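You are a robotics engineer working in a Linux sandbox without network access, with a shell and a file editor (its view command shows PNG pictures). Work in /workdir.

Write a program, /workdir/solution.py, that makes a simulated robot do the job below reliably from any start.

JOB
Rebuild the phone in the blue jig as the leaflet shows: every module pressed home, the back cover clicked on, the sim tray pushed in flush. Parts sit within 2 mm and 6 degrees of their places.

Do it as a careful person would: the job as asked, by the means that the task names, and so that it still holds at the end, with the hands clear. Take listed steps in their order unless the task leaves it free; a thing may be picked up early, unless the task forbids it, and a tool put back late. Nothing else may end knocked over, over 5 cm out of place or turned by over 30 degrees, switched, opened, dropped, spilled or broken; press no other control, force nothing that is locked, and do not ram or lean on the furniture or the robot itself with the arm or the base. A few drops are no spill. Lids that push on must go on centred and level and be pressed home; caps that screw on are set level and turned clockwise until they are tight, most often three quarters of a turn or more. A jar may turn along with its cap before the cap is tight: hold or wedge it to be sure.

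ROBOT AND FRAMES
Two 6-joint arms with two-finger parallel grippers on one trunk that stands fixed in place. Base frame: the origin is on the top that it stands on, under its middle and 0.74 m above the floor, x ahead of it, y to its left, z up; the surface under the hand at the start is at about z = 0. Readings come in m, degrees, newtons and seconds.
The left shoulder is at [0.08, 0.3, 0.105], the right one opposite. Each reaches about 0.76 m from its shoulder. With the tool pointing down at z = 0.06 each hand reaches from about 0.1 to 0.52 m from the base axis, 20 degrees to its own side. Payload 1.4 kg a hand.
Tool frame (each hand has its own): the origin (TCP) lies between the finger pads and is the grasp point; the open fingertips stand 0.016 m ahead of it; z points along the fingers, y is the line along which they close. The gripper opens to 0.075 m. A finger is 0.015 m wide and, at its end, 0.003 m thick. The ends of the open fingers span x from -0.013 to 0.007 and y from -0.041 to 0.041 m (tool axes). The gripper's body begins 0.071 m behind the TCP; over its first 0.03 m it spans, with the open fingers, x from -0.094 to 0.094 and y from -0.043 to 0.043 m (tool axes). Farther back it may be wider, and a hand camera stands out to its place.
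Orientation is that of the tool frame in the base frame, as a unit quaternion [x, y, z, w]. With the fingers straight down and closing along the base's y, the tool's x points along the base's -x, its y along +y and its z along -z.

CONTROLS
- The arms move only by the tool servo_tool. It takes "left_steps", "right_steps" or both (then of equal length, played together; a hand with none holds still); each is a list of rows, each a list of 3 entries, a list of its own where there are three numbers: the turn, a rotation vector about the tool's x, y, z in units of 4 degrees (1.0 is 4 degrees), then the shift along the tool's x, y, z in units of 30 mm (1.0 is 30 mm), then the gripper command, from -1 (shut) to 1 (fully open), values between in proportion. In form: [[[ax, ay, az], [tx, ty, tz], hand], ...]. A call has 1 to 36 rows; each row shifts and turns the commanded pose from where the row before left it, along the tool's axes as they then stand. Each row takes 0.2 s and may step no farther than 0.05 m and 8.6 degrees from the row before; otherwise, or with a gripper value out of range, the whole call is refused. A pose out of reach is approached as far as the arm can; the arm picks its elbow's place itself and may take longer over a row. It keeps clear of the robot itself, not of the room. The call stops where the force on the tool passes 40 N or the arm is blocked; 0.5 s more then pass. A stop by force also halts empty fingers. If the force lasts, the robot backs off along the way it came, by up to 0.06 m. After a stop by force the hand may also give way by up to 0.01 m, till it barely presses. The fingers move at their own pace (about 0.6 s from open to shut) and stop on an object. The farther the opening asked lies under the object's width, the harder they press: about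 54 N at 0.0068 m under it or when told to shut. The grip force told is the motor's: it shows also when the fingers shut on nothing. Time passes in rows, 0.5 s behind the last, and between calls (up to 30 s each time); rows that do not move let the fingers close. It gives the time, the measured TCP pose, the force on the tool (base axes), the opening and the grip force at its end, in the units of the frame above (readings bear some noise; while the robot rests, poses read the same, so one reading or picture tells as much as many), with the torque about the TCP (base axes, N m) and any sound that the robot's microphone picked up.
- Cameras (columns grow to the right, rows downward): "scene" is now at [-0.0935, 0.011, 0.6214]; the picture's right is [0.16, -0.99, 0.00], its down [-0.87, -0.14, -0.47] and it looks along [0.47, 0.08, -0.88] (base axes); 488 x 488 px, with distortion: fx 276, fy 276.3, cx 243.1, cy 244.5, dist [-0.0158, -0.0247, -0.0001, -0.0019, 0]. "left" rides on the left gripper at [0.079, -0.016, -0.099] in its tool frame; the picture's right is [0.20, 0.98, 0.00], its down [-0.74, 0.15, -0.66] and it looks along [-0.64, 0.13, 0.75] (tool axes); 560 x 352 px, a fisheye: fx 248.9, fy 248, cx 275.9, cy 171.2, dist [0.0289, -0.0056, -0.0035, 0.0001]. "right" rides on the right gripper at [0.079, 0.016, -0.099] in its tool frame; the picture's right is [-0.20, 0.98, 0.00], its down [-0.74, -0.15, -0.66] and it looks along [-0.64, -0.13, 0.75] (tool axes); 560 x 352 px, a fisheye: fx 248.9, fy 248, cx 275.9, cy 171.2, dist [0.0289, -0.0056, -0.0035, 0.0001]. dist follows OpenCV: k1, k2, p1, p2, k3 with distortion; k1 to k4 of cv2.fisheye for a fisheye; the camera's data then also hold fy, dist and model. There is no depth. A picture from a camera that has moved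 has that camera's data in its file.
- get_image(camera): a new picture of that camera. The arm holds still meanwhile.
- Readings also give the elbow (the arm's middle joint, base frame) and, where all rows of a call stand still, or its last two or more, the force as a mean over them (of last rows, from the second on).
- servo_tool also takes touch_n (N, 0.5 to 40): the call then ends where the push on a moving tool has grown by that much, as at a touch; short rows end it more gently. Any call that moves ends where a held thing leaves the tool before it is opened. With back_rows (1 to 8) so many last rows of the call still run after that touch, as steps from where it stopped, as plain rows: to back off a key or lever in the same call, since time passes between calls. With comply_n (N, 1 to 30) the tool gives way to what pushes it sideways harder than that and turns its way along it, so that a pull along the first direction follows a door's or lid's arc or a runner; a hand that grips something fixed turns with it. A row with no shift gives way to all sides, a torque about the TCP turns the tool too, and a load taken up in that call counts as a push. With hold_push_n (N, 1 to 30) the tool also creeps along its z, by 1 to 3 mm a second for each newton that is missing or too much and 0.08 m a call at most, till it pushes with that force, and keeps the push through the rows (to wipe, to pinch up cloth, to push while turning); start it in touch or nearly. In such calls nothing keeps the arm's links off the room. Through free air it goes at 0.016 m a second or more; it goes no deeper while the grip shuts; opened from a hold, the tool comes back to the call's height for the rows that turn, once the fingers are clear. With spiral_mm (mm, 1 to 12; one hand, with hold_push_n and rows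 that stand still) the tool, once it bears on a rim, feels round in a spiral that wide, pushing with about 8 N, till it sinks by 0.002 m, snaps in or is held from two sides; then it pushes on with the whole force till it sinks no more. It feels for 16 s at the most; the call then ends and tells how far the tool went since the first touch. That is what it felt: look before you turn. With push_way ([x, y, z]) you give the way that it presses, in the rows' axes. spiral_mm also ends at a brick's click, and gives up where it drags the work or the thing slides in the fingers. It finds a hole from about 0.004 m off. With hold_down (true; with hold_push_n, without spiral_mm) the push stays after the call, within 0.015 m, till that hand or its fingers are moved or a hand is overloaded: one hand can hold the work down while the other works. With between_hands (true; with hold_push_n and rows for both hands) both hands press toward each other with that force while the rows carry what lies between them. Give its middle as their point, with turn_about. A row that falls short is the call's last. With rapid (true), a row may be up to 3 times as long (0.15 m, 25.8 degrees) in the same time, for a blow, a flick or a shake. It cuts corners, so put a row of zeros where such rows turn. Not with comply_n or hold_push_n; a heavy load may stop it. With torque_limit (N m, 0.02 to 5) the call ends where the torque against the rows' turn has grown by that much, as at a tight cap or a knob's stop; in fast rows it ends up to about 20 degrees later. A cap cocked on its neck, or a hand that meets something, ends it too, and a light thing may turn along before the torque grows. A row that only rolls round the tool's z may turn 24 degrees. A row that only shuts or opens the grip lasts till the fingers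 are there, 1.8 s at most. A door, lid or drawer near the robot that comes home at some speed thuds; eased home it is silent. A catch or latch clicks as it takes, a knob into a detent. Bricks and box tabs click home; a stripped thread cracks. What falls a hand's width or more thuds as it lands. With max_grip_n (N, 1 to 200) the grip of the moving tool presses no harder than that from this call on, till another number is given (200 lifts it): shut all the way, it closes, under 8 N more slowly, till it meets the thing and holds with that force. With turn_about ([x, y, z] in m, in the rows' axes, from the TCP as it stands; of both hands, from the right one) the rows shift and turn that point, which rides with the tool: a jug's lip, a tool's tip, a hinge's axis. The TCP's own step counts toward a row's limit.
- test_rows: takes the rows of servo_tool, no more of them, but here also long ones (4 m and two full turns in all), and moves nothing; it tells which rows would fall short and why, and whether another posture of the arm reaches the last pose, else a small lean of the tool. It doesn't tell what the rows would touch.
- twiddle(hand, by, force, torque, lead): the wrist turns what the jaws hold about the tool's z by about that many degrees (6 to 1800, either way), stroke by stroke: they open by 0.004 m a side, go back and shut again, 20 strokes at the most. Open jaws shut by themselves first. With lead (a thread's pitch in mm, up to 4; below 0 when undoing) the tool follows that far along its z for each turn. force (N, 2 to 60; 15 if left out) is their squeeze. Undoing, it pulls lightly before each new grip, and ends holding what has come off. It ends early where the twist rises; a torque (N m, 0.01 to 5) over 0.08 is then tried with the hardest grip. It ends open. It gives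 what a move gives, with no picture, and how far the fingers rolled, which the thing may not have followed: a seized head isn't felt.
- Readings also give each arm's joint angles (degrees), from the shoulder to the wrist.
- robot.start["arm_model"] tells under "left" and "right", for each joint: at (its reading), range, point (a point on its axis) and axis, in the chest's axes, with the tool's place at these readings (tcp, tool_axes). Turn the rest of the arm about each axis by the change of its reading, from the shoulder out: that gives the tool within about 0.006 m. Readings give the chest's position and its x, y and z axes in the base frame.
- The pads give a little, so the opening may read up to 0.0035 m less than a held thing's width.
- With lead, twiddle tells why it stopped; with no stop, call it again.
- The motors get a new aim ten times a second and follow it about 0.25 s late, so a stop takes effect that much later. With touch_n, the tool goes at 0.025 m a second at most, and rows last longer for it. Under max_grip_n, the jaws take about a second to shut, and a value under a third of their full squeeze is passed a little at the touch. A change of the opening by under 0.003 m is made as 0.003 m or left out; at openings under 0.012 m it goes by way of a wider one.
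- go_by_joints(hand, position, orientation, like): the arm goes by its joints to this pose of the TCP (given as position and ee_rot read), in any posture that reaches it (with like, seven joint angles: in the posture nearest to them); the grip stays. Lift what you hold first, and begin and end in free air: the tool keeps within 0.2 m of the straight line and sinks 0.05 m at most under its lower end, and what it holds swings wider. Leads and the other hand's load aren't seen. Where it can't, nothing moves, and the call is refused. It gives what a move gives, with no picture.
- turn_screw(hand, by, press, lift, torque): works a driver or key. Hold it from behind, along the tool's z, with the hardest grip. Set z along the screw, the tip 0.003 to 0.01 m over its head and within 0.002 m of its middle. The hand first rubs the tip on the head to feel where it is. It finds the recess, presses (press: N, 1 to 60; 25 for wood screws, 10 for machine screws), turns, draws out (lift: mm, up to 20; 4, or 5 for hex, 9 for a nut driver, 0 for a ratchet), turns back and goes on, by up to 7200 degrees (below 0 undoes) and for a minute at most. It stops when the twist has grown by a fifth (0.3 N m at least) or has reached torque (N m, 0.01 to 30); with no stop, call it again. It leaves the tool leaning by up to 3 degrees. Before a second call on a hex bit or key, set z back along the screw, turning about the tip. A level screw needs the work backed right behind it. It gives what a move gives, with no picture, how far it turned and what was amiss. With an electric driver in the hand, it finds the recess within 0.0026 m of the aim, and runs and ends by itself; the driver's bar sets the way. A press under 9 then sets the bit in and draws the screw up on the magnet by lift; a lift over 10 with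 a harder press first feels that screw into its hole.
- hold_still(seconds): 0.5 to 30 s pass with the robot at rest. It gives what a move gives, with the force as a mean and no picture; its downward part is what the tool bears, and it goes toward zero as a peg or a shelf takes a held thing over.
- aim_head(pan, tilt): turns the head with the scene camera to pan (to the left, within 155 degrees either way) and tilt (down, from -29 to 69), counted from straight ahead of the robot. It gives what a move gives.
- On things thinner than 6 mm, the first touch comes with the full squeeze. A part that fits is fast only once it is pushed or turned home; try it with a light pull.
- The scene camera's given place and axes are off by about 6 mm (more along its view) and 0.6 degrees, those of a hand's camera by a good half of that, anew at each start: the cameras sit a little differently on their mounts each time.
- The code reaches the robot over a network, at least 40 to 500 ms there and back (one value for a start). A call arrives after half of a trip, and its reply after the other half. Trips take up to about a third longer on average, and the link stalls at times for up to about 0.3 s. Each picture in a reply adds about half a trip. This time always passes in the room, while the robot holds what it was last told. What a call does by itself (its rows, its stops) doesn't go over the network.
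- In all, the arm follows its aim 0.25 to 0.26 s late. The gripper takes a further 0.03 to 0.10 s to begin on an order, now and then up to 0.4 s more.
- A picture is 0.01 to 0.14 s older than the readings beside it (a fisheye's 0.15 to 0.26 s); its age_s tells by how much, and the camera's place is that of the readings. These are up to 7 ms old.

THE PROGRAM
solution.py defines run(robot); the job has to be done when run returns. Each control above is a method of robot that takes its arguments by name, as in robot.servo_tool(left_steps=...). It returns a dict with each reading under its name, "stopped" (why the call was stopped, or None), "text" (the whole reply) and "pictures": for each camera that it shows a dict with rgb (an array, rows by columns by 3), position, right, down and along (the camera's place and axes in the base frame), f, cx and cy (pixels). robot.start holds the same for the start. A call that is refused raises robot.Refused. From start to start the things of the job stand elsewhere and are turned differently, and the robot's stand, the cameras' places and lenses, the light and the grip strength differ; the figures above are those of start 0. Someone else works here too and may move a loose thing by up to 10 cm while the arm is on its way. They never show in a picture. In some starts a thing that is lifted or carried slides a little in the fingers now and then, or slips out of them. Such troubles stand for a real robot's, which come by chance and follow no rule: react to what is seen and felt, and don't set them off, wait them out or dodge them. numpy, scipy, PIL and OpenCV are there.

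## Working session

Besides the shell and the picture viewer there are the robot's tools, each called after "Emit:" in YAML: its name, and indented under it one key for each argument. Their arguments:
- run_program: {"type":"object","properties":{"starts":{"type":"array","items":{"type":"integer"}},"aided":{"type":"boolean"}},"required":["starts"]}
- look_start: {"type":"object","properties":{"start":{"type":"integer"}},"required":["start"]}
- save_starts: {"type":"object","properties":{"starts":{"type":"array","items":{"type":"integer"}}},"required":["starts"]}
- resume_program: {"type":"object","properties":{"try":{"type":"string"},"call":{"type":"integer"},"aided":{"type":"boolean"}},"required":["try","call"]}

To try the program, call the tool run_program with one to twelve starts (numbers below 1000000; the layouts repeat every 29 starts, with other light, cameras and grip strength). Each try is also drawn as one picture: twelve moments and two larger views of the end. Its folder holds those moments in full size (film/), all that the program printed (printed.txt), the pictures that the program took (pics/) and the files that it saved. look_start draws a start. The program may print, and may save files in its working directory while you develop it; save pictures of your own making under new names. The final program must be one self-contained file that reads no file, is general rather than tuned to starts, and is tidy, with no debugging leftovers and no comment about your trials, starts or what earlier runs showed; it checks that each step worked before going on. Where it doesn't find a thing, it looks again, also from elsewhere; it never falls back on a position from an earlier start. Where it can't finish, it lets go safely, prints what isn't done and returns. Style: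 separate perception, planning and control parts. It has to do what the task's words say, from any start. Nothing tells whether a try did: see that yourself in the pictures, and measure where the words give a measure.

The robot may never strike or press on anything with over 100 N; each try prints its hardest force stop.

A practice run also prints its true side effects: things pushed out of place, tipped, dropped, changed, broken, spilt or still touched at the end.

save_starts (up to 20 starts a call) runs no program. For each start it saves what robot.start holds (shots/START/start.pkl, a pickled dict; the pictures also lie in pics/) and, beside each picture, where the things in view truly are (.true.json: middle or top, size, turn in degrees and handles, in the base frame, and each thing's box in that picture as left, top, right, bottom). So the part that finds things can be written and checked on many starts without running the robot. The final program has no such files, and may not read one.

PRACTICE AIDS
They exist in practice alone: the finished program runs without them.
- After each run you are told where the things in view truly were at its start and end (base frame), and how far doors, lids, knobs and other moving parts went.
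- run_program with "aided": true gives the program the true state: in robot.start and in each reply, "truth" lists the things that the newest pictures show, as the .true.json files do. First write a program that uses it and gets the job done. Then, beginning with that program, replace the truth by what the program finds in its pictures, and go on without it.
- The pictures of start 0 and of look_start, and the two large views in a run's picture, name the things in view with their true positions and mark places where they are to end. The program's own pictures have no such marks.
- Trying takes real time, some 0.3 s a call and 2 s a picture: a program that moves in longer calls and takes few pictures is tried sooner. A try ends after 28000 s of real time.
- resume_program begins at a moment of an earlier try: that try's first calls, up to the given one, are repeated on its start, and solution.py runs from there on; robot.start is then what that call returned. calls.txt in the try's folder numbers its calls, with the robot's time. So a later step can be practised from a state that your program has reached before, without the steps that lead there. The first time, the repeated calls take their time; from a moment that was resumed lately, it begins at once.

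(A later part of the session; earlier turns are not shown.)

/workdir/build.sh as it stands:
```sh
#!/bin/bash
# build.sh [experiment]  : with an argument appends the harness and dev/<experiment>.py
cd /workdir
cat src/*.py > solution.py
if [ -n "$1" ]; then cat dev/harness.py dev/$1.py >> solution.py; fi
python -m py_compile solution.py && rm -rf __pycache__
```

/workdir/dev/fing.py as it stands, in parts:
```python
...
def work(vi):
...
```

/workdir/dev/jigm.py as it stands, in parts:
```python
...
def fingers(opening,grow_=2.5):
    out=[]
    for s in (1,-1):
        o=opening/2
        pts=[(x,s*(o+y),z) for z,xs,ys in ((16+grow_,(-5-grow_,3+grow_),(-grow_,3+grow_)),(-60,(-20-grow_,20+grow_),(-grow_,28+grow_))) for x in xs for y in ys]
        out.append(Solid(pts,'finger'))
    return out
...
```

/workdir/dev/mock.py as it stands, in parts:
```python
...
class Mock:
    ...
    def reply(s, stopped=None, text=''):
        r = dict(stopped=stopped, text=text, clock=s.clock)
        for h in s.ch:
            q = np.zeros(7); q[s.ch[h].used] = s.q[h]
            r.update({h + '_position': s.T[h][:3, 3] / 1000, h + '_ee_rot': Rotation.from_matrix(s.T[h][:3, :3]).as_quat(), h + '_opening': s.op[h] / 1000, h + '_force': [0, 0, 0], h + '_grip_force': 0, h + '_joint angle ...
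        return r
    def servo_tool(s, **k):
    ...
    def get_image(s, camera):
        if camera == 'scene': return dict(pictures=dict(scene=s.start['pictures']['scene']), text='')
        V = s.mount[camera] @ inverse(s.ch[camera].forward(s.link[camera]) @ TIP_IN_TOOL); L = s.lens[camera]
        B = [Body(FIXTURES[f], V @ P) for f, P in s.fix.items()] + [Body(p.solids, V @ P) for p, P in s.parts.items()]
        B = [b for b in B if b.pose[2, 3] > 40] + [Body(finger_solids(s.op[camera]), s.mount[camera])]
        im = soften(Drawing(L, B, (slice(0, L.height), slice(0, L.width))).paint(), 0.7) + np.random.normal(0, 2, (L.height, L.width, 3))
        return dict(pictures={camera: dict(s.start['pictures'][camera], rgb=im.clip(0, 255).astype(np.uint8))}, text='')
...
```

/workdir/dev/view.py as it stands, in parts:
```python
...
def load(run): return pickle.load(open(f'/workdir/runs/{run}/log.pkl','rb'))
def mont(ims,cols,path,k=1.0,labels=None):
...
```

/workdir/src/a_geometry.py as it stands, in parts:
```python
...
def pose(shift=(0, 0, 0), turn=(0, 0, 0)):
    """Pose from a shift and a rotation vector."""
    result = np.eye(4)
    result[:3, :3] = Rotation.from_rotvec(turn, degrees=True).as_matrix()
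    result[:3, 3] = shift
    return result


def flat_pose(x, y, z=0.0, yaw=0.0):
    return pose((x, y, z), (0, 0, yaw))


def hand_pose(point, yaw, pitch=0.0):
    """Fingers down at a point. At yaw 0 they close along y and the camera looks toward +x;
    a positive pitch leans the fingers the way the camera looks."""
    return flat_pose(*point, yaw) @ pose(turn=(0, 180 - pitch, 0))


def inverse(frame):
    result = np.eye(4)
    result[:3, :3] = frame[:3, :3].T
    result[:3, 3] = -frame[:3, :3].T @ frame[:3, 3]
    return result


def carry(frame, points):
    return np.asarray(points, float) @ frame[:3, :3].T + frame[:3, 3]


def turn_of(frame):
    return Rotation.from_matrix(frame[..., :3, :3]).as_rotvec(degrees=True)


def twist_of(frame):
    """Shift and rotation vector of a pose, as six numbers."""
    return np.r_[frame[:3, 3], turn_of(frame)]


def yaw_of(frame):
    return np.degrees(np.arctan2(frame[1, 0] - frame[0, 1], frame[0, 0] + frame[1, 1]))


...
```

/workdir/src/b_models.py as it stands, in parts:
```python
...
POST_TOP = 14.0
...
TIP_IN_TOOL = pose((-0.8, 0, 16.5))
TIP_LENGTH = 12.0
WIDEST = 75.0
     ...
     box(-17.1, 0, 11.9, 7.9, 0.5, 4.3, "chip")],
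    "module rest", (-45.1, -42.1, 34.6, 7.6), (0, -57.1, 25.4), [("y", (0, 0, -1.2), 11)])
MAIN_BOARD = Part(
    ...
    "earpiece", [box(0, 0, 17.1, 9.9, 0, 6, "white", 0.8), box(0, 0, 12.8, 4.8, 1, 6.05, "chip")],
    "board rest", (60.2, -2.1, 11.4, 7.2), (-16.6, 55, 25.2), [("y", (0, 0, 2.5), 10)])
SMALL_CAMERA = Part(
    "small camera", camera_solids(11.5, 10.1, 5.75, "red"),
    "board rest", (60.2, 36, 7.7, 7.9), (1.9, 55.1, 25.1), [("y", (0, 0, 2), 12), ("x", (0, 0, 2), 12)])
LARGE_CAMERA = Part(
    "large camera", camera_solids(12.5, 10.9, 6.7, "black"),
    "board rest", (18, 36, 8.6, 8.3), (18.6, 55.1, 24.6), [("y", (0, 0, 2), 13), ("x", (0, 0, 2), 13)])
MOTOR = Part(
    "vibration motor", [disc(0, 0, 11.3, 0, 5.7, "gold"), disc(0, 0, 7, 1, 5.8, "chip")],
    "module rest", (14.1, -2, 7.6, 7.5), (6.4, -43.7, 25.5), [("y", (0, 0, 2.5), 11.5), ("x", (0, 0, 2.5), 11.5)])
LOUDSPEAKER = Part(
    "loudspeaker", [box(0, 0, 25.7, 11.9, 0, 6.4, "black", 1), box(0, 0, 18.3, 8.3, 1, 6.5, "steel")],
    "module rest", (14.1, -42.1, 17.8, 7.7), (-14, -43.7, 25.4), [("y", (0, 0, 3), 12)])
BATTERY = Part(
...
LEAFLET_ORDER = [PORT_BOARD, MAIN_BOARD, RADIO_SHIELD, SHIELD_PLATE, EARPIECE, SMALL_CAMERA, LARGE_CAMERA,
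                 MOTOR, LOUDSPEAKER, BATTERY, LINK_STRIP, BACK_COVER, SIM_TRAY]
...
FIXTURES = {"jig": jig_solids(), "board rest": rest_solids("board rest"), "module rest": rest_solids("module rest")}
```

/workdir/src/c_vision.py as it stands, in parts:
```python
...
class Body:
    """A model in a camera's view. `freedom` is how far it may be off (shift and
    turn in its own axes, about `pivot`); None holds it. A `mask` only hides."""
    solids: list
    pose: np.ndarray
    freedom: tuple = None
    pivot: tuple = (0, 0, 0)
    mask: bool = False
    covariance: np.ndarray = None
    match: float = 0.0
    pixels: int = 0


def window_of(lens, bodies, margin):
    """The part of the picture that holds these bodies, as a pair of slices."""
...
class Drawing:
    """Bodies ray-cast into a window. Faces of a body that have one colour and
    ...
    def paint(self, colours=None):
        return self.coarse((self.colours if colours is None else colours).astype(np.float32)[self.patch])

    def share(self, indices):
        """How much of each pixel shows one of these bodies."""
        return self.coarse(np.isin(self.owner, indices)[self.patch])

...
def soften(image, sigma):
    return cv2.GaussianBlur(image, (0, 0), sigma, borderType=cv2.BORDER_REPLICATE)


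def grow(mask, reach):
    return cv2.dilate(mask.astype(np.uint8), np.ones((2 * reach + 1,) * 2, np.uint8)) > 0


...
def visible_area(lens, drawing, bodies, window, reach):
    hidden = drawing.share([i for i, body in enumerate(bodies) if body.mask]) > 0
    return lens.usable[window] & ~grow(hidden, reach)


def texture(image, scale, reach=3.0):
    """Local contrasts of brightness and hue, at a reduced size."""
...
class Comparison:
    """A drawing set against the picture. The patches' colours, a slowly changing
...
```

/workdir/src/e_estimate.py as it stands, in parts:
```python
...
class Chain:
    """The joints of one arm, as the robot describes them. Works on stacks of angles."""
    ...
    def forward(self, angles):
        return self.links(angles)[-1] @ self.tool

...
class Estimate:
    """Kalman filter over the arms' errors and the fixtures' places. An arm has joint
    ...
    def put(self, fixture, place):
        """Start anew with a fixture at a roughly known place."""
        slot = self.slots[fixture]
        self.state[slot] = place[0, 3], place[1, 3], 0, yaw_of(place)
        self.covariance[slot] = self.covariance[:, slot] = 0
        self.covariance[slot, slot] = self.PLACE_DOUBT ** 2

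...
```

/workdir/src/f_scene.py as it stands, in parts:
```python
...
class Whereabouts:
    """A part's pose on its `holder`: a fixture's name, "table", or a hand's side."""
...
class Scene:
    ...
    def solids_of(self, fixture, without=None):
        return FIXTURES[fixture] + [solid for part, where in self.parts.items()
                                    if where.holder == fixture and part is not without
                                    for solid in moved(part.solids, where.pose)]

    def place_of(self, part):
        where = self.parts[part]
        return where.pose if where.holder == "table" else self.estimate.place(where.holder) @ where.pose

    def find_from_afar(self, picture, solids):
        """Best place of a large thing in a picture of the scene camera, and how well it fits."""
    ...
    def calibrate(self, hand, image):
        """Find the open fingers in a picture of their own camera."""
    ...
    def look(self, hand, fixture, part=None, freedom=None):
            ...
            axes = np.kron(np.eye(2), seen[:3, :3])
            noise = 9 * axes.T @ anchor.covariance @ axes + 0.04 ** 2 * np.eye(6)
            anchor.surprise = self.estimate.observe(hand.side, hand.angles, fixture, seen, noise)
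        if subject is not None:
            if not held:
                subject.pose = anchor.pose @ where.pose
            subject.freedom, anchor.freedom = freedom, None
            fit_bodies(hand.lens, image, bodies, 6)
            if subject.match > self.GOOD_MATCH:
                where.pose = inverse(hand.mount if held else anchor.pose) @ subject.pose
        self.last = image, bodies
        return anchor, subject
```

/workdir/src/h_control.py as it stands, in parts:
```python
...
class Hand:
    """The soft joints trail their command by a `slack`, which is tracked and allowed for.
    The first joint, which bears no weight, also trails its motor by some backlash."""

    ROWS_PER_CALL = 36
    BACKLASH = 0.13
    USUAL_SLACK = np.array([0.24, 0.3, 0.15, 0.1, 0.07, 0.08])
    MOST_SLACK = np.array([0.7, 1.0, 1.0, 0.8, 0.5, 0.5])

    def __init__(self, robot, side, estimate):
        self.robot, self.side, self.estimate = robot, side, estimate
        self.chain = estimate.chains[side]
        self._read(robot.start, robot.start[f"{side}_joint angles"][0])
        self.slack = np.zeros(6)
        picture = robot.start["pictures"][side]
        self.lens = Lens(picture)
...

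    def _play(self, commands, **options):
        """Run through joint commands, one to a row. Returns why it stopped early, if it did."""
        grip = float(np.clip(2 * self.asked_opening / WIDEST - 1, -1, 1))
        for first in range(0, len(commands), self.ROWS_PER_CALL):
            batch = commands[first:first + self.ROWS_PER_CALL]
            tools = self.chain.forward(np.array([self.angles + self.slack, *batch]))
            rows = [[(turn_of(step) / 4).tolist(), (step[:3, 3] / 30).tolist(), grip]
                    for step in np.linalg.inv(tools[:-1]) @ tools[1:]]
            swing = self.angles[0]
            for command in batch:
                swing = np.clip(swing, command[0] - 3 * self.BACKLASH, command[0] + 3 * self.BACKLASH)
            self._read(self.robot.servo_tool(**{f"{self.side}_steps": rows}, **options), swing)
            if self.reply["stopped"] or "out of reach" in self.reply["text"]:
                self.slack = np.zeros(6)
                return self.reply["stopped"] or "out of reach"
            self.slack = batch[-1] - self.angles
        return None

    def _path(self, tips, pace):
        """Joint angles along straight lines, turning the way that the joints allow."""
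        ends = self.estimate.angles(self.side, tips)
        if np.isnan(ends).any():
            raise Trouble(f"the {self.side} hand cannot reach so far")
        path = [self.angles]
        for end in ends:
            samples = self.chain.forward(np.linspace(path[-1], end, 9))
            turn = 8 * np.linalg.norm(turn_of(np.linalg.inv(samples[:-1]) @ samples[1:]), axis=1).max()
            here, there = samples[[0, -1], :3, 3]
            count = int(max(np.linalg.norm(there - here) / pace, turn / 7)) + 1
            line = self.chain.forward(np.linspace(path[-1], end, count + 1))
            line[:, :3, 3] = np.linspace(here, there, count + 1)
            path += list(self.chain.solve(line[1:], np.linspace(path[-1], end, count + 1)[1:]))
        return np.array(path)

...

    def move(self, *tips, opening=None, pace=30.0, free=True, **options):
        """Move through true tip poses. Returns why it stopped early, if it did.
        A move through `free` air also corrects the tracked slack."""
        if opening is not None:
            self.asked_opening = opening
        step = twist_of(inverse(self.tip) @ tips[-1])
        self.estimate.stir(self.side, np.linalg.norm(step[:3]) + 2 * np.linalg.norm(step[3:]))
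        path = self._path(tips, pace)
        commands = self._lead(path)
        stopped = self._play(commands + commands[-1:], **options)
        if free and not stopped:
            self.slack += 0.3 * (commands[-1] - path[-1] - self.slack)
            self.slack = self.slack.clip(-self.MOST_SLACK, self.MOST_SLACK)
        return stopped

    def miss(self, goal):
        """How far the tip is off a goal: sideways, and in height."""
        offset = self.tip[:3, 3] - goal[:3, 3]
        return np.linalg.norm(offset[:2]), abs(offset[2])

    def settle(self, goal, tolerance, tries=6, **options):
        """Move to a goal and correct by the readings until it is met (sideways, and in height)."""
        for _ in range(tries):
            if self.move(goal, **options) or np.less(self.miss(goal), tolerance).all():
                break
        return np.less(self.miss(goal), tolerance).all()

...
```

```bash
cd /workdir; python - <<'E'
import re
p='src/c_vision.py'; s=open(p).read()
s=s.replace('''    match: float = 0.0
    pixels: int = 0
''','''    match: float = 0.0
    evidence: float = 0.0
    pixels: int = 0
''')
s+='''

def weigh_evidence(lens, image, bodies, body):
    """How much better the picture agrees with the models' own colours with this body than without."""
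    window = window_of(lens, [body], 8)
    if min(part.stop - part.start for part in window) < 8:
        return 0.0
    drawings = [Drawing(lens, group, window) for group in (bodies, [other for other in bodies if other is not body])]
    area = grow(drawings[0].share([[other is body for other in bodies].index(True)]) > 0.5, 2)
    area &= visible_area(lens, drawings[0], bodies, window, 1)
    if area.sum() < 40:
        return 0.0
    seen, *drawn = (texture(picture, 1, 4.0)[area].ravel()
                    for picture in [image[window]] + [soften(drawing.paint(), 0.7) for drawing in drawings])
    present, absent = (seen @ one / (np.linalg.norm(seen) * np.linalg.norm(one) + 1e-9) for one in drawn)
    return float(present - max(absent, 0))
'''
open(p,'w').write(s)
p='src/f_scene.py'; s=open(p).read()
s=s.replace('''            if subject.match > self.GOOD_MATCH:
''','''            subject.evidence = weigh_evidence(hand.lens, image, bodies, subject)
            if subject.match > self.GOOD_MATCH and subject.evidence > 0:
''')
open(p,'w').write(s)
p='src/a_geometry.py'; s=open(p).read()
s+='''

def surface(solids, places):
    """Height of the solids' top over level places, hollows aside."""
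    heights = np.zeros(len(places))
    for solid in solids:
        if solid.floor is None:
            gaps, slopes = solid.offsets - places @ solid.normals[:, :2].T, solid.normals[:, 2]
            levels = gaps / np.where(abs(slopes) < 1e-6, 1e-6, slopes)
            top, bottom = levels[:, slopes > -1e-6].min(1), levels[:, slopes <= -1e-6].max(1)
            heights = np.maximum(heights, np.where(top > bottom, top, 0))
    return heights
'''
open(p,'w').write(s)
p='src/b_models.py'; s=open(p).read()
s=s.replace('[("y", (0, 0, 2.5), 10)]','[("y", (0, 0, 3.2), 10)]')
s=s.replace('[("y", (0, 0, 2), 12), ("x", (0, 0, 2), 12)]','[("y", (0, 0, 2.3), 11.5), ("x", (0, 0, 2.3), 11.5)]')
s=s.replace('[("y", (0, 0, 2), 13), ("x", (0, 0, 2), 13)]','[("y", (0, 0, 2.3), 12.5), ("x", (0, 0, 2.3), 12.5)]')
s=s.replace('[("y", (0, 0, 2.5), 11.5), ("x", (0, 0, 2.5), 11.5)]','[("y", (0, 0, 2.9), 11.3), ("x", (0, 0, 2.9), 11.3)]')
s=s.replace('[("y", (0, 0, 3), 12)]','[("y", (0, 0, 3.5), 12)]')
s=s.replace('[("y", (0, 0, -1.2), 11)]','[("y", (0, 0, -1.4), 11.5)]')
open(p,'w').write(s)
E
cat > src/g_plan.py <<'E'


# ----------------------------------------------------------------------------
# Planning: which hand takes a part, and how.
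# ----------------------------------------------------------------------------

class Trouble(Exception):
    """A step did not work."""


TRAVEL_HEIGHT = 52.0
LEAST_ROOM = 3.0
LETTING_GO = 4.0


def raised(frame, height):
    return pose((0, 0, height)) @ frame


def at_height(frame, height):
    return raised(frame, height - frame[2, 3])


@dataclass
class Grasp:
    """A hand, its tip's pose in a part's frame, and the part's width between the fingers."""
    side: str
    pose: np.ndarray
    width: float
    cost: float


def leaning_pose(point, yaw, pitch):
    """Tip pose whose lower corner is at the point's height."""
    return raised(hand_pose(point, yaw, pitch), 0.4 * TIP_LENGTH * abs(np.sin(np.radians(pitch))))


def headroom(solids, tip, narrowest, widest):
    """How far a tip pose must be raised for the fingers to clear the solids at these openings."""
    points = []
    for height in (0, 1, 2, 4, 7, 11):
        along = np.linspace(-TIP_LENGTH / 2 - 0.9 * height, TIP_LENGTH / 2, 25)
        across = np.arange(narrowest / 2 + 0.3, widest / 2 + 3.1 + 0.19 * height, 0.5)
        points.append(np.stack(np.meshgrid(along, np.r_[across, -across], -height), -1).reshape(-1, 3))
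    points = carry(tip, np.vstack(points))
    return float((surface(solids, points[:, :2]) - points[:, 2]).max())


def strain(estimate, side, tips):
    """Cost of working at each set of tip poses; infinite where one is out of reach,
    at its own height or at that of travel."""
    tips = np.array([[[tip, at_height(tip, max(TRAVEL_HEIGHT, tip[2, 3]))] for tip in row] for row in tips])
    angles = estimate.angles(side, tips)
    room = estimate.chains[side].room(angles).min((1, 2))
    stretch = np.nan_to_num(np.clip(85 - angles[..., 2], 0, None)).max((1, 2))
    return np.where(room < LEAST_ROOM, np.inf, 0.15 * stretch + np.clip(8 - room, 0, None))


def grasps(estimate, part, places):
    """The ways to hold a part at all of these places, best first."""
    ways = [(leaning_pose(point, yaw, pitch), width, 6 * rank + 0.8 * abs(pitch))
            for rank, (axis, point, width) in enumerate(part.grips)
            for yaw in {"y": (0, 180), "x": (90, -90)}[axis]
            for pitch in (0, 5, -5, 10, -10, 15, -15, 20, -20)]
    found = []
    for side in estimate.chains:
        costs = strain(estimate, side, [[place @ way[0] for place in places] for way in ways])
        found += [Grasp(side, tip, width, cost + extra) for (tip, width, cost), extra in zip(ways, costs) if extra < np.inf]
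    return sorted(found, key=lambda grasp: grasp.cost)
E
python - <<'E'
p='/workdir/src/h_control.py'; s=open(p).read()
s=s.replace('''    def _play(self, commands, **options):
        """Run through joint commands, one to a row. Returns why it stopped early, if it did."""
        grip = float(np.clip(2 * self.asked_opening / WIDEST - 1, -1, 1))
        for first in range(0, len(commands), self.ROWS_PER_CALL):
            batch = commands[first:first + self.ROWS_PER_CALL]
            tools = self.chain.forward(np.array([self.angles + self.slack, *batch]))
            rows = [[(turn_of(step) / 4).tolist(), (step[:3, 3] / 30).tolist(), grip]
                    for step in np.linalg.inv(tools[:-1]) @ tools[1:]]
''','''    def _rows(self, commands):
        grip = float(np.clip(2 * self.asked_opening / WIDEST - 1, -1, 1))
        tools = self.chain.forward(np.array([self.angles + self.slack, *commands]))
        return {f"{self.side}_steps": [[(turn_of(step) / 4).tolist(), (step[:3, 3] / 30).tolist(), grip]
                                       for step in np.linalg.inv(tools[:-1]) @ tools[1:]]}

    def _play(self, commands, **options):
        """Run through joint commands, one to a row. Returns why it stopped early, if it did."""
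        for first in range(0, len(commands), self.ROWS_PER_CALL):
            batch = commands[first:first + self.ROWS_PER_CALL]
''')
s=s.replace("self.robot.servo_tool(**{f\"{self.side}_steps\": rows}, **options)","self.robot.servo_tool(**self._rows(batch), **options)")
s=s.replace('''    def move(self, *tips''','''    def can_reach(self, *tips):
        """Ask the robot whether the arm gets through these poses without meeting itself."""
        path = self._path(tips, 400, 40)[1:]
        return "fall short" not in self.robot.test_rows(**self._rows(path))["text"]

    def move(self, *tips''')
s=s.replace("def _path(self, tips, pace):","def _path(self, tips, pace, turning=7):").replace("turn / 7)","turn / turning)")
s=s.replace("def settle(self, goal, tolerance, tries=6","def settle(self, goal, tolerance, tries=8")
s+='''
    def leaning(self, force):
        """What has to be added to the joints' command for the tip to push with a force."""
        tips = self.chain.forward(self.angles + 0.01 * np.eye(7, 6)) @ TIP_IN_TOOL
        return (tips[:6, :3, 3] - tips[6, :3, 3]) / 0.01 @ force / self.STIFFNESS
'''
s=s.replace('''    MOST_SLACK =''','''    STIFFNESS = np.array([24.4, 24.4, 24.4, 12.0, 12.0, 12.0])
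    MOST_SLACK =''')
open(p,'w').write(s)
E
cat > src/i_job.py <<'E'


# ----------------------------------------------------------------------------
# Control: the steps of the job.
# ----------------------------------------------------------------------------

LYING = (1.5, 1.5, 0.02, 0.05, 0.05, 4)
HELD = (0.7, 0.15, 0.12, 0.3, 1.5, 0.5)
LANDED = (1.5, 1.5, 1.5, 5, 5, 5)


class Job:
    def __init__(self, robot):
        self.robot = robot
        start = robot.start
        self.estimate = Estimate({side: Chain(start["arm_model"][side], start["chest position"]) for side in ("left", "right")})
        self.scene = Scene(robot, self.estimate)
        self.hands = {side: Hand(robot, side, self.estimate) for side in self.estimate.chains}
        self.busy = None

    def survey(self):
        for name in FIXTURES:
            place, match = self.scene.find_from_afar(self.robot.start["pictures"]["scene"], self.scene.solids_of(name))
            self.estimate.put(name, place)
        for hand in self.hands.values():
            self.scene.calibrate(hand, self.robot.start["pictures"][hand.side]["rgb"].astype(np.float32))

    def seat(self, part):
        return self.estimate.place("jig") @ flat_pose(*part.seat)

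    def take_turn(self, side):
        """Clear the other hand out of the way."""
        for other in self.hands.values():
            if other.side != side and self.busy != side:
                self.travel(other, hand_pose((230, np.sign(other.chain.points[0, 1]) * 350, 110), 0))
        self.busy = side
        return self.hands[side]

    def travel(self, hand, goal, opening=None):
        """Up, over and down to a goal."""
        route = [at_height(tip, TRAVEL_HEIGHT) for tip in (hand.tip, goal) if tip[2, 3] < TRAVEL_HEIGHT - 3]
        if hand.move(*route, goal, opening=opening):
            raise Trouble(f"the {hand.side} hand was stopped on its way")

    def align(self, hand, goal, look, tolerance, tries=4):
        """Move and look in turns until the hand is at a goal, which the looks may shift."""
        for _ in range(tries):
            hand.settle(goal(), np.multiply(tolerance, 0.8), pace=6)
            look()
            if np.less(hand.miss(goal()), tolerance).all():
                return True
        return False

    def choose(self, part):
        places = [self.scene.place_of(part), self.seat(part)]
        for grasp in grasps(self.estimate, part, places)[:12]:
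            hand = self.take_turn(grasp.side)
            route = []
            for place in places:
                tip = place @ grasp.pose
                inward = hand.chain.points[0] - tip[:3, 3]
                low = pose((*(6 * inward[:2] / np.linalg.norm(inward[:2])), -3)) @ tip
                route += [at_height(tip, TRAVEL_HEIGHT), low, at_height(tip, TRAVEL_HEIGHT)]
            if hand.can_reach(*route):
                return grasp
        raise Trouble("no hand can reach it")

    def pick(self, part, grasp):
        hand, where = self.take_turn(grasp.side), self.scene.parts[part]
        fixture = where.holder

        def goal():
            return self.scene.place_of(part) @ grasp.pose

        def look():
            return self.scene.look(hand, fixture, part, LYING)

        above = part.size[2] - grasp.pose[2, 3]
        self.travel(hand, at_height(goal(), TRAVEL_HEIGHT), grasp.width + 8)
        look()
        hand.move(raised(goal(), above + 6))
        look()
        self.align(hand, goal, look, (1.0, 0.6))
        hand.grip(0, 15, 4)
        if abs(hand.opening - grasp.width + 0.7) > 1.5:
            raise Trouble("the fingers missed it")
        anchor, subject = look()
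        self.scene.parts[part] = Whereabouts(hand.side, inverse(hand.mount) @ subject.pose)
        hand.move(raised(hand.tip, 12), pace=6)
        return hand

    def place(self, hand, part, grasp):
        where = self.scene.parts[part]

        def goal(height):
            return raised(self.seat(part), height) @ inverse(where.pose)

        def look():
            return self.scene.look(hand, "jig", part, HELD)

        self.travel(hand, at_height(goal(0), TRAVEL_HEIGHT - 5))
        look()
        solids = self.scene.solids_of("jig")
        drop = max(0, headroom(solids, flat_pose(*part.seat) @ inverse(where.pose), grasp.width, grasp.width + LETTING_GO))
        hover = max(drop + 2.5, 32.5 - part.seat[2])
        log("drop", drop, "hover", hover)
        hand.move(goal(hover + 4))
        look()
        for _ in range(5):
            self.align(hand, lambda: goal(hover), look, (0.6, 1.2), 2)
            hand.move(goal(drop - 1), pace=2, free=False)
            for _ in range(2):
                if hand.tip[2, 3] > goal(drop + 0.7)[2, 3]:
                    hand.move(goal(drop - 1), pace=2, free=False)
            look()
            log("landed", hand.tip[:3, 3] - goal(drop)[:3, 3])
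            if np.less(hand.miss(goal(drop)), (0.7, 0.9)).all():
                break
        hand.grip(grasp.width + LETTING_GO)
        self.scene.parts[part] = Whereabouts("jig", flat_pose(*part.seat))
        hand.move(raised(hand.tip, 12), pace=6)
        self.scene.look(hand, "jig", part, LANDED)

    def press(self, hand, part, grasp):
        def goal(height):
            return self.seat(part) @ pose((0, 0, part.size[2] + height - grasp.pose[2, 3])) @ grasp.pose

        hand.move(goal(7), opening=0)
        self.align(hand, lambda: goal(4), lambda: self.scene.look(hand, "jig"), (0.9, 1.5))
        hand.move(goal(-2), pace=3, free=False)
        base, start = hand.angles + hand.slack, hand.tip
        for force in (0, 4, 8, 12, 16, 20, 25, 30):
            command = base + hand.leaning((0, 0, -force))
            hand._play(list(np.linspace(hand.angles + hand.slack, command, 3)[1:]) + [command])
            log("PRESS", force, "tip", twist_of(inverse(goal(0)) @ hand.tip), "slack", hand.slack, "F", hand.force)
            if "click" in hand.reply["text"]:
                break
        hand._play(list(np.linspace(hand.angles + hand.slack, base, 5)[1:]) + [base])
        log("PRESS end", "tip", twist_of(inverse(goal(0)) @ hand.tip), "slack", hand.slack, "F", hand.force)
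        hand.move(raised(hand.tip, 15), pace=8)
        hand.grip(grasp.width + 8)
        self.scene.look(hand, "jig", part, LANDED)

    def fit_in(self, part):
        grasp = self.choose(part)
        hand = self.pick(part, grasp)
        self.place(hand, part, grasp)
        self.press(hand, part, grasp)
E
cat > dev/harness.py <<'E'


import pickle, time, os
np.set_printoptions(suppress=True, linewidth=220, precision=2)
LOG = open('log.txt', 'w')
def log(*a): print(*a, file=LOG, flush=True)
RESUME = open('/workdir/dev/resume.txt').read().split() if os.path.exists('/workdir/dev/resume.txt') else []
class Spy:
    def __init__(s, robot):
        s.r = robot; s.start = robot.start; s.Refused = robot.Refused; s.n = 0; s.pics = 0; s.rec = []; s.truth = robot.start.get('truth'); s.looks = {}; s.states = {}; s.saved = None
        if RESUME:
            d = pickle.load(open('/workdir/runs/%s/states.pkl' % RESUME[0], 'rb')); s.n = int(RESUME[1]); s.start = d['start']; s.saved = d['states'][s.n]; s.pics = s.saved['pics']
    def __getattr__(s, name):
        def call(**k):
            t = time.time(); r = getattr(s.r, name)(**k); s.n += 1
            if r.get('truth'): s.truth = r['truth']
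            s.rec.append((name, k, {a: b for a, b in r.items()}))
            if name == 'get_image': s.pics += 1; log('   #%d picture %d %s' % (s.n, s.pics, k['camera'])); return r
            if name == 'test_rows': log('   #%d test' % s.n, r['text'][:150].replace('\n', ' ')); return r
            h = 'left' if 'left_steps' in k or k.get('hand') == 'left' else 'right'
            extra = [l[:110] for l in r['text'].split('\n') if not l.startswith(('clock', 'left_', 'right_', 'chest', 'head', 'left joints', 'right joints'))]
            log('   #%d %s %s rows %d %s t=%.1f F=%s op=%.1f gf=%s' % (s.n, name[:5], h, len(k.get(h + '_steps', [])), {a: b for a, b in k.items() if not a.endswith('_steps')} or '', r['clock'], r[h + '_force'], r[h + '_opening'] * 1000, r[h + '_grip_force']), 'NOTE %s' % extra if extra else '')
            return r
        return call
    def save(s):
        pickle.dump(dict(start=s.start, rec=s.rec, looks=s.looks), open('rec.pkl', 'wb'))
        pickle.dump(dict(start=s.start, states=s.states), open('states.pkl', 'wb'))
def snap(scene, hand, name, focus=None, k=3):
    image, bodies = scene.last
    w = window_of(hand.lens, [focus or bodies[0]], 25 if focus else 8)
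    if min(p.stop - p.start for p in w) < 8: return
    s = Comparison(hand.lens, image, bodies, w)
    im = np.hstack([((a.clip(0, 255) / 255) ** 0.7 * 255)[::-1, ::-1, ::-1] for a in (s.seen, s.model)]).astype(np.uint8)
    cv2.imwrite(name + '.png', cv2.resize(im, None, fx=k, fy=k, interpolation=cv2.INTER_CUBIC))
def true_of(robot, name):
    for t in robot.truth or []:
        if name in t['name']: return np.array(t['centre']) * 1000, (t['yaw'] + 270) % 360 - 180, t['tilt'], np.array(t['foot_top_z']) * 1000
def run(robot):
    robot = Spy(robot)
    try: main(robot)
    finally: robot.save()
def state_of(job, robot):
    return pickle.loads(pickle.dumps(dict(pics=robot.pics, state=job.estimate.state, cov=job.estimate.covariance, busy=job.busy,
        hands={k: {a: b for a, b in vars(h).items() if a not in ('robot', 'estimate', 'chain', 'lens')} for k, h in job.hands.items()},
        parts={p.name: vars(w) for p, w in job.scene.parts.items()})))
def restore(job, robot):
    d = robot.saved
    if not d: return False
    job.estimate.state, job.estimate.covariance, job.busy = d['state'], d['cov'], d['busy']
    for k, h in d['hands'].items(): vars(job.hands[k]).update(h)
    job.scene.parts = {p: Whereabouts(**d['parts'][p.name]) for p in LEAFLET_ORDER if p.name in d['parts']}
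    return True
def instrument(job, robot, snaps=True):
    S = job.scene; E = job.estimate; old = S.look
    def look(hand, fixture, part=None, freedom=None, **k):
        t = time.time(); before = hand.tip; a, b = old(hand, fixture, part, freedom, **k)
        msg = 'L%d %s m%.2f s%.1f jump %s tip %s' % (robot.pics, fixture[:3], a.match, getattr(a, 'surprise', -1), (hand.tip - before)[:3, 3].round(1), (inverse(E.place(fixture)) @ hand.tip)[:3, 3].round(1))
        if b is not None and b.covariance is not None:
            ref = flat_pose(*part.seat) if fixture == 'jig' else flat_pose(*part.post[:2], POST_TOP) if part.post else np.eye(4)
            msg += ' | m%.2f e%.2f px%d rel %s' % (b.match, b.evidence, b.pixels, twist_of(inverse(a.pose @ ref) @ b.pose).round(1))
            if S.parts[part].holder == hand.side: msg += ' grip %s' % inverse(S.parts[part].pose)[:3, 3].round(1)
        log(msg)
        robot.looks[robot.pics] = dict(side=hand.side, fixture=fixture, part=part and part.name, call=robot.n, anchor=a.pose, subject=None if b is None else b.pose, mount=hand.mount, opening=hand.opening, parts={p.name: dict(vars(w)) for p, w in S.parts.items()})
        if snaps and b is not None: snap(S, hand, 'L%03d' % robot.pics, b)
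        return a, b
    S.look = look
    for name in [n for n in vars(Job) if not n.startswith('_') and n not in ('seat', 'travel', 'align', 'take_turn') and callable(vars(Job)[n])]:
        def wrapped(*a, _f=getattr(job, name), _n=name, **k):
            robot.states[robot.n] = state_of(job, robot)
            log('== @%d' % robot.n, _n, *[getattr(x, 'name', None) or (x.side + ' yaw %.0f pitch %.0f' % (yaw_of(x.pose @ pose(turn=(0, 180, 0))), np.degrees(np.arcsin(x.pose[2, 0]))) + ' cost %.1f' % x.cost if isinstance(x, Grasp) else '') for x in a]); return _f(*a, **k)
        setattr(job, name, wrapped)
E
cat > dev/exp4.py <<'E'
def main(robot):
    job = Job(robot); instrument(job, robot); restore(job, robot) or job.survey()
    for part in LEAFLET_ORDER[:2]:
        job.fit_in(part); log('TRUE', true_of(robot, part.name))
E
rm -f dev/resume.txt; ./build.sh exp4; grep -n "def \|^class" dev/mock.py; python - <<'E'
import pickle
d=pickle.load(open('/workdir/runs/012_start2/rec.pkl','rb'))
E
tail -5 runs/012_start2/log.txt | cut -c1-400
```

```text
6:class Mock:
8:    def __init__(s, n):
19:    def reply(s, stopped=None, text=''):
25:    def servo_tool(s, **k):
46:    def get_image(s, camera):
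   #165 servo left rows 6  t=371.6 F=[-0.8, -1.1, -0.4] op=19.5 gf=0.0   
2 dict_keys(['stopped', 'text', 'every row is in reach', 'truth', 'pictures']) every row is in reach
27 dict_keys(['stopped', 'text', 'right hand would fall short', 'truth', 'pictures']) right hand would fall short: row 23, 24, 25, 26, 27 (row 23: joint 6 at its end (1 is at the shoulder); short by 0.003 m and 7.0 degrees; no clear posture reaches the last pose from here)
14 dict_keys(['stopped', 'text', 'every row is in reach', 'truth', 'pictures']) every row is in reach
every row is in reach
```

```bash
cd /workdir; python - <<'E'
p='dev/mock.py'; s=open(p).read()
s=s.replace("    def get_image(s, camera):","    def test_rows(s, **k): return dict(text='every row is in reach', stopped=None)\n    def get_image(s, camera):")
open(p,'w').write(s)
E
OMP_NUM_THREADS=1 timeout 300 python dev/mock.py 1 2>&1 | tail -5; grep -v "#" /tmp/mock/log.txt | cut -c1-200 | head -12
```

```text
== @0 survey
== @0 fit_in port board
== @0 choose port board
== @2 pick port board right yaw 0 pitch -0 cost 1.2
L1 mod m0.99 s0.0 jump [-0.1  0.1  0. ] tip [-45.1 -42.3  52. ] | m0.99 e0.85 px1639 rel [-0. -0.  0. -0. -0.  0.]
L2 mod m0.99 s0.1 jump [-0. -0.  0.] tip [-45.1 -42.2  24.3] | m0.99 e0.80 px1963 rel [ 0. -0.  0. -0. -0.  0.]
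L3 mod m0.99 s0.0 jump [ 0.  0. -0.] tip [-45.1 -42.2  12.6] | m0.99 e0.81 px2133 rel [-0. -0. -0. -0.  0.  0.]
L4 mod m0.99 s0.1 jump [ 0.  0. -0.] tip [-45.1 -42.2  12.6] | m0.99 e0.78 px1375 rel [-0. -0. -0. -0.  0. -0.]
== @11 place  port board right yaw 0 pitch -0 cost 1.2
L5 jig m0.99 s0.1 jump [ 0.1  0.  -0.1] tip [  0.2 -57.3  46.9] | m0.99 e0.69 px1394 rel [ 0.2 -0.1 23.  -0.  -0.  -0. ] grip [ 0.  -0.1 -1.4]
drop 6.017672920157473 hover 8.517672920157473
L6 jig m0.99 s0.0 jump [-0. -0.  0.] tip [  0.1 -57.2  36.5] | m0.99 e0.90 px1395 rel [ 0.1 -0.1 12.5  0.   0.  -0. ] grip [ 0.  -0.1 -1.4]
```

Emit:
run_program:
  starts: [1]
  aided: true

```text
start 1: the program ran to its end; ended at 125 s after 95 calls; force stops 0; side effects: none; picture: runs/014_start1/film.png
truly, at the start (base frame, m): earpiece middle [0.404, 0.253, 0.017], turned -88.0 degrees; vibration motor middle [0.353, -0.192, 0.017], turned -74.0 degrees; phone battery middle [0.288, -0.184, 0.017], turned -74.0 degrees; loaded sim tray middle [0.347, 0.225, 0.015], turned -88.0 degrees; main board middle [0.299, 0.282, 0.016], turned -88.0 degrees; shield plate middle [0.29, 0.224, 0.015], turned -88.0 degrees; radio shield middle [0.406, 0.215, 0.015], turned -88.0 degrees; large camera middle [0.361, 0.29, 0.018], turned -88.0 degrees; small camera middle [0.403, 0.291, 0.018], turned -88.0 degrees; port board middle [0.307, -0.247, 0.016], turned -74.0 degrees; loudspeaker middle [0.364, -0.231, 0.017], turned -74.0 degrees; link strip middle [0.395, -0.174, 0.017], turned -74.0 degrees; back cover middle [0.416, 0.036, 0.004], turned -89.0 degrees; board rest middle [0.344, 0.253, 0.008], turned -88.0 degrees; thumb nut middle [0.418, 0.39, 0.015], turned 90.0 degrees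; beeper middle [0.362, 0.394, 0.014], turned -90.0 degrees
truly, at the end (base frame, m): earpiece middle [0.404, 0.253, 0.017], turned -88.0 degrees; vibration motor middle [0.353, -0.192, 0.017], turned -74.0 degrees; phone battery middle [0.288, -0.184, 0.017], turned -74.0 degrees; loaded sim tray middle [0.347, 0.225, 0.015], turned -88.0 degrees; main board middle [0.318, 0.049, 0.029], turned -90.0 degrees; shield plate middle [0.29, 0.224, 0.015], turned -88.0 degrees; radio shield middle [0.406, 0.215, 0.015], turned -88.0 degrees; large camera middle [0.361, 0.29, 0.018], turned -88.0 degrees; small camera middle [0.403, 0.291, 0.018], turned -88.0 degrees; port board middle [0.318, -0.037, 0.027], turned -90.0 degrees; loudspeaker middle [0.364, -0.231, 0.017], turned -74.0 degrees; link strip middle [0.395, -0.174, 0.017], turned -74.0 degrees; back cover middle [0.416, 0.036, 0.004], turned -89.0 degrees; open phone frame middle [0.318, 0.02, 0.026], turned -90.0 degrees; board rest middle [0.344, 0.253, 0.008], turned -88.0 degrees; module rest middle [0.339, -0.194, 0.007], turned -74.0 degrees
```

```bash
cd /workdir; grep -v "^   #" runs/014_start1/log.txt | cut -c1-200;  grep NOTE runs/014_start1/log.txt | cut -c1-250
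```

```text
== @0 survey
== @0 fit_in port board
== @0 choose port board
== @2 pick port board right yaw 0 pitch -0 cost 1.2
L1 mod m0.91 s2.0 jump [16.5  5.  -0.3] tip [-33.9 -38.   51.3] | m0.93 e0.82 px1714 rel [ 0.2  0.  -0.   0.   0.  -0.2]
L2 mod m0.91 s1.4 jump [ 1.6  1.  -0.4] tip [-45.6 -42.2  22.6] | m0.86 e0.77 px1748 rel [ 0.   0.  -0.   0.   0.   0.1]
L3 mod m0.90 s1.3 jump [ 0.5  0.1 -0.2] tip [-45.5 -42.5  12.1] | m0.82 e0.78 px1858 rel [ 0.1 -0.1 -0.   0.   0.  -0.1]
L4 mod m0.90 s1.4 jump [ 0.2 -0.2 -0. ] tip [-46.2 -42.4  11.1] | m0.82 e0.80 px1064 rel [-0.  -0.2 -0.   0.   0.  -0.2]
== @11 place  port board right yaw 0 pitch -0 cost 1.2
L5 jig m0.88 s1.2 jump [-2.4  0.   0.1] tip [-10.  -56.1  47.9] | m0.77 e0.62 px1065 rel [-8.9  1.  25.5 -0.4  0.8 -2. ] grip [-1.1 -0.1 -3. ]
drop 7.715249775220496 hover 10.215249775220496
L6 jig m0.87 s1.9 jump [ 1.2 -1.2 -0.3] tip [ -1.4 -56.9  37.5] | m0.79 e0.68 px1063 rel [-0.2  0.2 15.  -0.2  0.1  0.1] grip [-1.1 -0.1 -3. ]
L7 jig m0.87 s4.9 jump [ 1.2 -1.2 -0.9] tip [ -1.5 -58.   31.2] | m0.78 e0.71 px1073 rel [-0.3 -0.8  8.5 -0.1  0.1  0.3] grip [-1.2 -0.  -3. ]
L8 jig m0.87 s3.2 jump [0.7 0.4 0.8] tip [ -0.  -57.3  33.6] | m0.78 e0.76 px1076 rel [ 1.2 -0.2 11.3  0.  -0.1  0.5] grip [-1.2  0.1 -3. ]
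L9 jig m0.87 s1.4 jump [-0.1  0.5  0.2] tip [ -0.7 -57.5  30.3] | m0.75 e0.69 px1078 rel [ 0.4 -0.6  8.  -0.1  0.2  0.4] grip [-1.1  0.2 -3. ]
landed [ 0.47 -0.59  0.25]
L10 jig m0.87 s0.8 jump [-0.1 -0.  -0.2] tip [ -1.1 -57.2  32.1] | m0.77 e0.70 px1079 rel [-0.  -0.4  9.7 -0.2 -0.   0.5] grip [-1.   0.4 -3.1]
L11 jig m0.87 s1.2 jump [ 0.  -0.   0.3] tip [ -1.1 -56.5  30.4] | m0.77 e0.63 px1078 rel [-0.1  0.3  8.1  0.  -0.3 -0.4] grip [-1.   0.3 -3.1]
landed [-0.09  0.36  0.36]
L12 jig m0.88 s2.1 jump [-0.8  0.5 -0. ] tip [  0.8 -55.1  44.1] | m0.93 e0.39 px901 rel [ 1.9 -0.4 -1.5  0.  -2.7  0.2]
== @31 press  port board right yaw 0 pitch -0 cost 1.2
L13 jig m0.87 s1.1 jump [ 0.2  0.1 -0.1] tip [  0.4 -57.4  33.6]
PRESS 0 tip [-0.81  0.11 -1.58 -0.03 -0.34  0.03] slack [ 0.13  0.58  0.59 -0.53 -0.25 -0.13] F [ 1.6 -0.1  3.5]
PRESS 4 tip [-0.3   0.31 -1.33 -0.26 -0.34 -0.12] slack [ 0.13  1.75  0.8  -0.53  0.07  0.02] F [-0.2  0.2  7.2]
PRESS 8 tip [-0.22  0.12 -0.92 -0.03 -0.11 -0.07] slack [ 0.13  2.41  1.73 -1.19  0.19 -0.01] F [0.5 0.  9.5]
PRESS 12 tip [ 0.15  0.15 -0.65 -0.14 -0.11 -0.11] slack [ 0.13  3.51  2.02 -1.31  0.42  0.04] F [ 1.9  0.  13.7]
PRESS 16 tip [ 1.06  0.35  0.47 -0.13  0.34 -0.09] slack [ 0.15  4.19  2.71 -1.8   0.85  0.05] F [ 0.7 -1.1 14.9]
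PRESS 20 tip [ 1.3   0.25  0.7  -0.13  0.45 -0.21] slack [ 0.16  5.1   3.27 -2.21  1.1   0.19] F [ 1.9 -1.8 19.6]
PRESS 25 tip [ 1.51 -0.15  1.33  0.1   0.8  -0.09] slack [ 0.21  5.95  4.32 -3.03  1.33  0.14] F [ 1.8 -0.4 23.9]
PRESS 30 tip [ 2.95 -1.19  2.66  0.22  1.25  0.02] slack [ 0.29  7.07  4.73 -3.59  1.72  0.13] F [ 3.1 -0.7 28.1]
PRESS end tip [ 0.64  0.77 -0.39 -0.47  0.45 -0.08] slack [ 0.29  0.3   0.61 -0.63  0.58  0.14] F [ 0.3 -1.2  1.7]
L14 jig m0.86 s1.8 jump [0.1 0.3 0.1] tip [ -0.2 -55.9  44.4] | m0.92 e0.21 px580 rel [ 1.2 -0.7 -2.6  2.  -2.6  0. ]
TRUE (array([318., -37.,  27.]), 0.0, 0, array([25., 30.]))
== @48 fit_in main board
== @48 choose main board
== @50 pick main board left yaw 0 pitch -0 cost 0.9
L15 boa m0.88 s2.1 jump [-2.8  4.   1.4] tip [-33.2  34.8  52.9] | m0.81 e0.83 px3065 rel [0.1 0.  0.  0.  0.  0. ]
L16 boa m0.88 s2.9 jump [-5.9  1.6 -0.8] tip [-45.8  30.3  23.5] | m0.85 e0.79 px3501 rel [-0.   0.1 -0.   0.   0.  -0.1]
L17 boa m0.90 s1.7 jump [-0.1 -0.5  0.1] tip [-45.4  30.1  12.6] | m0.83 e0.78 px3684 rel [-0.1  0.1 -0.   0.   0.1 -0.1]
L18 boa m0.90 s3.9 jump [ 3.3  3.3 -0. ] tip [-45.6  29.9  11.2] | m0.82 e0.79 px3110 rel [-0.2  0.1 -0.   0.   0.1 -0. ]
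== @59 place  main board left yaw 0 pitch -0 cost 0.9
L19 jig m0.87 s2.5 jump [5.9 1.9 1.2] tip [16.5 24.7 48.5] | m0.82 e0.70 px3129 rel [16.7 -4.6 23.4  0.2  0.3 -1. ] grip [-0.2 -0.  -2.9]
drop 4.014699626974583 hover 6.514699626974583
L20 jig m0.86 s0.9 jump [-0.2 -0.2  0.1] tip [ 0.5 30.3 34.2] | m0.68 e0.66 px3125 rel [ 0.6  1.   9.1 -0.2  0.1 -0.2] grip [-0.1  0.  -2.9]
L21 jig m0.86 s1.3 jump [-0.2 -0.3  0.2] tip [-0.4 29.1 30.9] | m0.65 e0.64 px3125 rel [-0.3 -0.3  5.8 -0.1 -0.4 -0.1] grip [-0.2  0.1 -2.9]
L22 jig m0.86 s1.2 jump [-0.  -0.3  0. ] tip [ 0.3 28.3 29.1] | m0.67 e0.63 px3136 rel [ 0.4 -1.   4.  -0.1 -0.2 -0. ] grip [-0.1  0.  -2.9]
landed [ 0.41 -1.01 -0.03]
L23 jig m0.86 s0.5 jump [0.1 0.  0.1] tip [ 0.4 29.5 31.6] | m0.69 e0.65 px3132 rel [ 0.6  0.1  6.4 -0.1 -0.2  0.7] grip [-0.2  0.1 -2.8]
L24 jig m0.86 s0.7 jump [-0.  -0.2 -0.1] tip [-0.5 29.1 29.2] | m0.64 e0.63 px3132 rel [-0.4 -0.2  4.  -0.3 -0.1 -0.1] grip [-0.1  0.  -2.8]
landed [-0.35 -0.19  0.01]
L25 jig m0.86 s1.1 jump [-0.1  0.1 -0.1] tip [-1.4 29.5 38.5] | m0.72 e0.48 px3384 rel [-0.5 -0.1  1.2  0.6 -0.2 -0.5]
== @77 press  main board left yaw 0 pitch -0 cost 0.9
L26 jig m0.85 s0.5 jump [ 0.  -0.  -0.1] tip [ 0.1 28.6 35.8]
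PRESS 0 tip [-0.3  -0.64 -0.2   0.13 -0.1   0.09] slack [-0.29  0.41  0.51 -0.42 -0.06  0.  ] F [-1.2  1.2  1.7]
PRESS 4 tip [-0.06 -0.37  0.61  0.24  0.02  0.08] slack [-0.21  1.42  0.91 -0.34  0.3   0.07] F [-1.1  1.1  4.5]
PRESS 8 tip [-0.04 -0.7   1.03  0.36  0.02 -0.03] slack [-0.2   2.42  1.42 -0.28  0.59 -0.05] F [ 1.3 -1.   9.1]
PRESS 12 tip [ 0.52 -0.49  1.82  0.36  0.25  0.08] slack [-0.17  3.29  2.   -0.41  0.94  0.09] F [ 0.4  0.8 10.3]
PRESS 16 tip [-0.16 -0.07  3.21  0.24  0.25 -0.15] slack [-0.07  4.1   2.56 -0.39  1.07 -0.06] F [ 1.3 -1.2 14.7]
PRESS 20 tip [ 0.8  -0.59  3.56  0.71  0.71 -0.16] slack [ 0.08  5.07  3.03 -0.41  1.91  0.07] F [ 2.6 -0.6 18.9]
PRESS 25 tip [ 2.37 -0.26  5.14  0.71  1.29 -0.27] slack [ 0.15  6.08  3.65 -0.66  2.61  0.01] F [ 2.7 -1.4 22.3]
PRESS 30 tip [ 2.81  0.04  6.39  0.36  1.75 -0.15] slack [ 0.15  6.73  4.83 -1.38  2.97  0.12] F [ 1.9 -1.  26.2]
PRESS end tip [-0.04 -0.7   0.87  0.71  0.71 -0.2 ] slack [ 0.15  0.17  0.48 -0.38  0.91  0.15] F [ 1.9 -1.   1.2]
L27 jig m0.86 s1.3 jump [ 0.2 -0.1  0.2] tip [-0.1 28.6 47.4] | m0.80 e0.31 px2935 rel [-0.4 -0.  -0.1  0.5  0.4 -0. ]
TRUE (array([318.,  49.,  29.]), 0.0, 0, array([28., 31.]))
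   #41 servo right rows 3  t=54.1 F=[0.7, -1.1, 14.9] op=0.0 gf=40.7 NOTE ['heard: snap']
   #88 servo left rows 3  t=116.0 F=[1.3, -1.2, 14.7] op=0.0 gf=40.1 NOTE ['heard: snap']
```

```bash
cd /workdir; cat > dev/calls.py <<'E'
import sys; sys.path.insert(0,'/workdir/dev')
import pickle, numpy as np, glob
np.set_printoptions(suppress=True, linewidth=220, precision=1)
run=glob.glob('/workdir/runs/%s_*'%sys.argv[1])[0]; d=pickle.load(open(run+'/rec.pkl','rb')); h=sys.argv[2]; a,b=int(sys.argv[3]),int(sys.argv[4]); off=int(sys.argv[5]) if len(sys.argv)>5 else 0
for i,(n,k,r) in enumerate(d['rec']):
    if a<=i+1+off<=b and h+'_position' in r: print(i+1+off,n[:5],len(k.get(h+'_steps',[])),np.array(r[h+'_position'])*1000,r[h+'_joint angles'],r[h+'_force'],r[h+'_opening'],r[h+'_grip_force'],r['clock'])
E
python dev/calls.py 014 right 5 11; python dev/calls.py 014 left 53 60; sed -n 1,3p runs/014_start1/calls.txt; wc -l runs/014_start1/calls.txt; python - <<'E'
import sys; sys.path.insert(0,'/workdir/dev')
from view import *
import cv2
mont([cv2.imread('/workdir/runs/014_start1/L%03d.png'%i)[...,::-1] for i in (4,11,12,14,18,25)],2,'/workdir/pics/a.png',0.62,[4,11,12,14,18,25])
E
```

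```text
5 servo 2 [ 307.1 -252.6   41.3] [12.1, 12.9, 0.0, 110.7, 61.4, 90.1, -6.4] [-0.3, 1.4, 0.8] 0.0199 0.0 10.2
7 servo 3 [ 307.1 -251.5   31. ] [12.5, 13.5, 0.0, 112.4, 58.9, 90.5, -6.4] [-0.2, 0.1, 0.9] 0.0199 0.1 12.3
9 servo 4 [ 306.4 -251.8   30. ] [12.5, 13.5, 0.0, 112.7, 58.7, 90.5, -6.6] [-0.8, 0.3, -0.6] 0.0106 21.4 15.3
11 servo 3 [ 306.3 -251.8   41.9] [12.5, 12.4, 0.0, 111.0, 61.2, 90.5, -6.4] [1.0, -0.5, -0.8] 0.0106 21.1 17.4
53 servo 3 [298.2 280.6  39.6] [2.5, 3.5, 0.0, 120.5, 53.6, 88.7, 6.3] [3.6, 0.0, 0.3] 0.0401 0.0 71.5
55 servo 3 [298.4 279.9  28.4] [2.7, 4.7, 0.0, 121.9, 51.3, 88.7, 6.7] [0.4, 0.8, 0.6] 0.0401 0.1 73.6
57 servo 4 [298.3 279.7  27. ] [2.7, 5.1, 0.0, 121.9, 51.2, 88.7, 6.7] [0.3, -0.5, 0.0] 0.0315 13.9 76.5
59 servo 4 [298.8 279.2  38.8] [2.8, 4.3, 0.0, 119.9, 54.1, 88.7, 6.8] [-1.1, 0.4, -1.3] 0.0315 14.3 78.7
60 servo 12 [331.   37.7  66.1] [39.1, 29.6, 0.0, 80.6, 67.8, 88.5, 40.3] [-0.5, -0.1, 0.8] 0.0315 14.2 81.9
1 5.9 s servo_tool
2 6.2 s test_rows
3 8.0 s servo_tool
95 runs/014_start1/calls.txt
```

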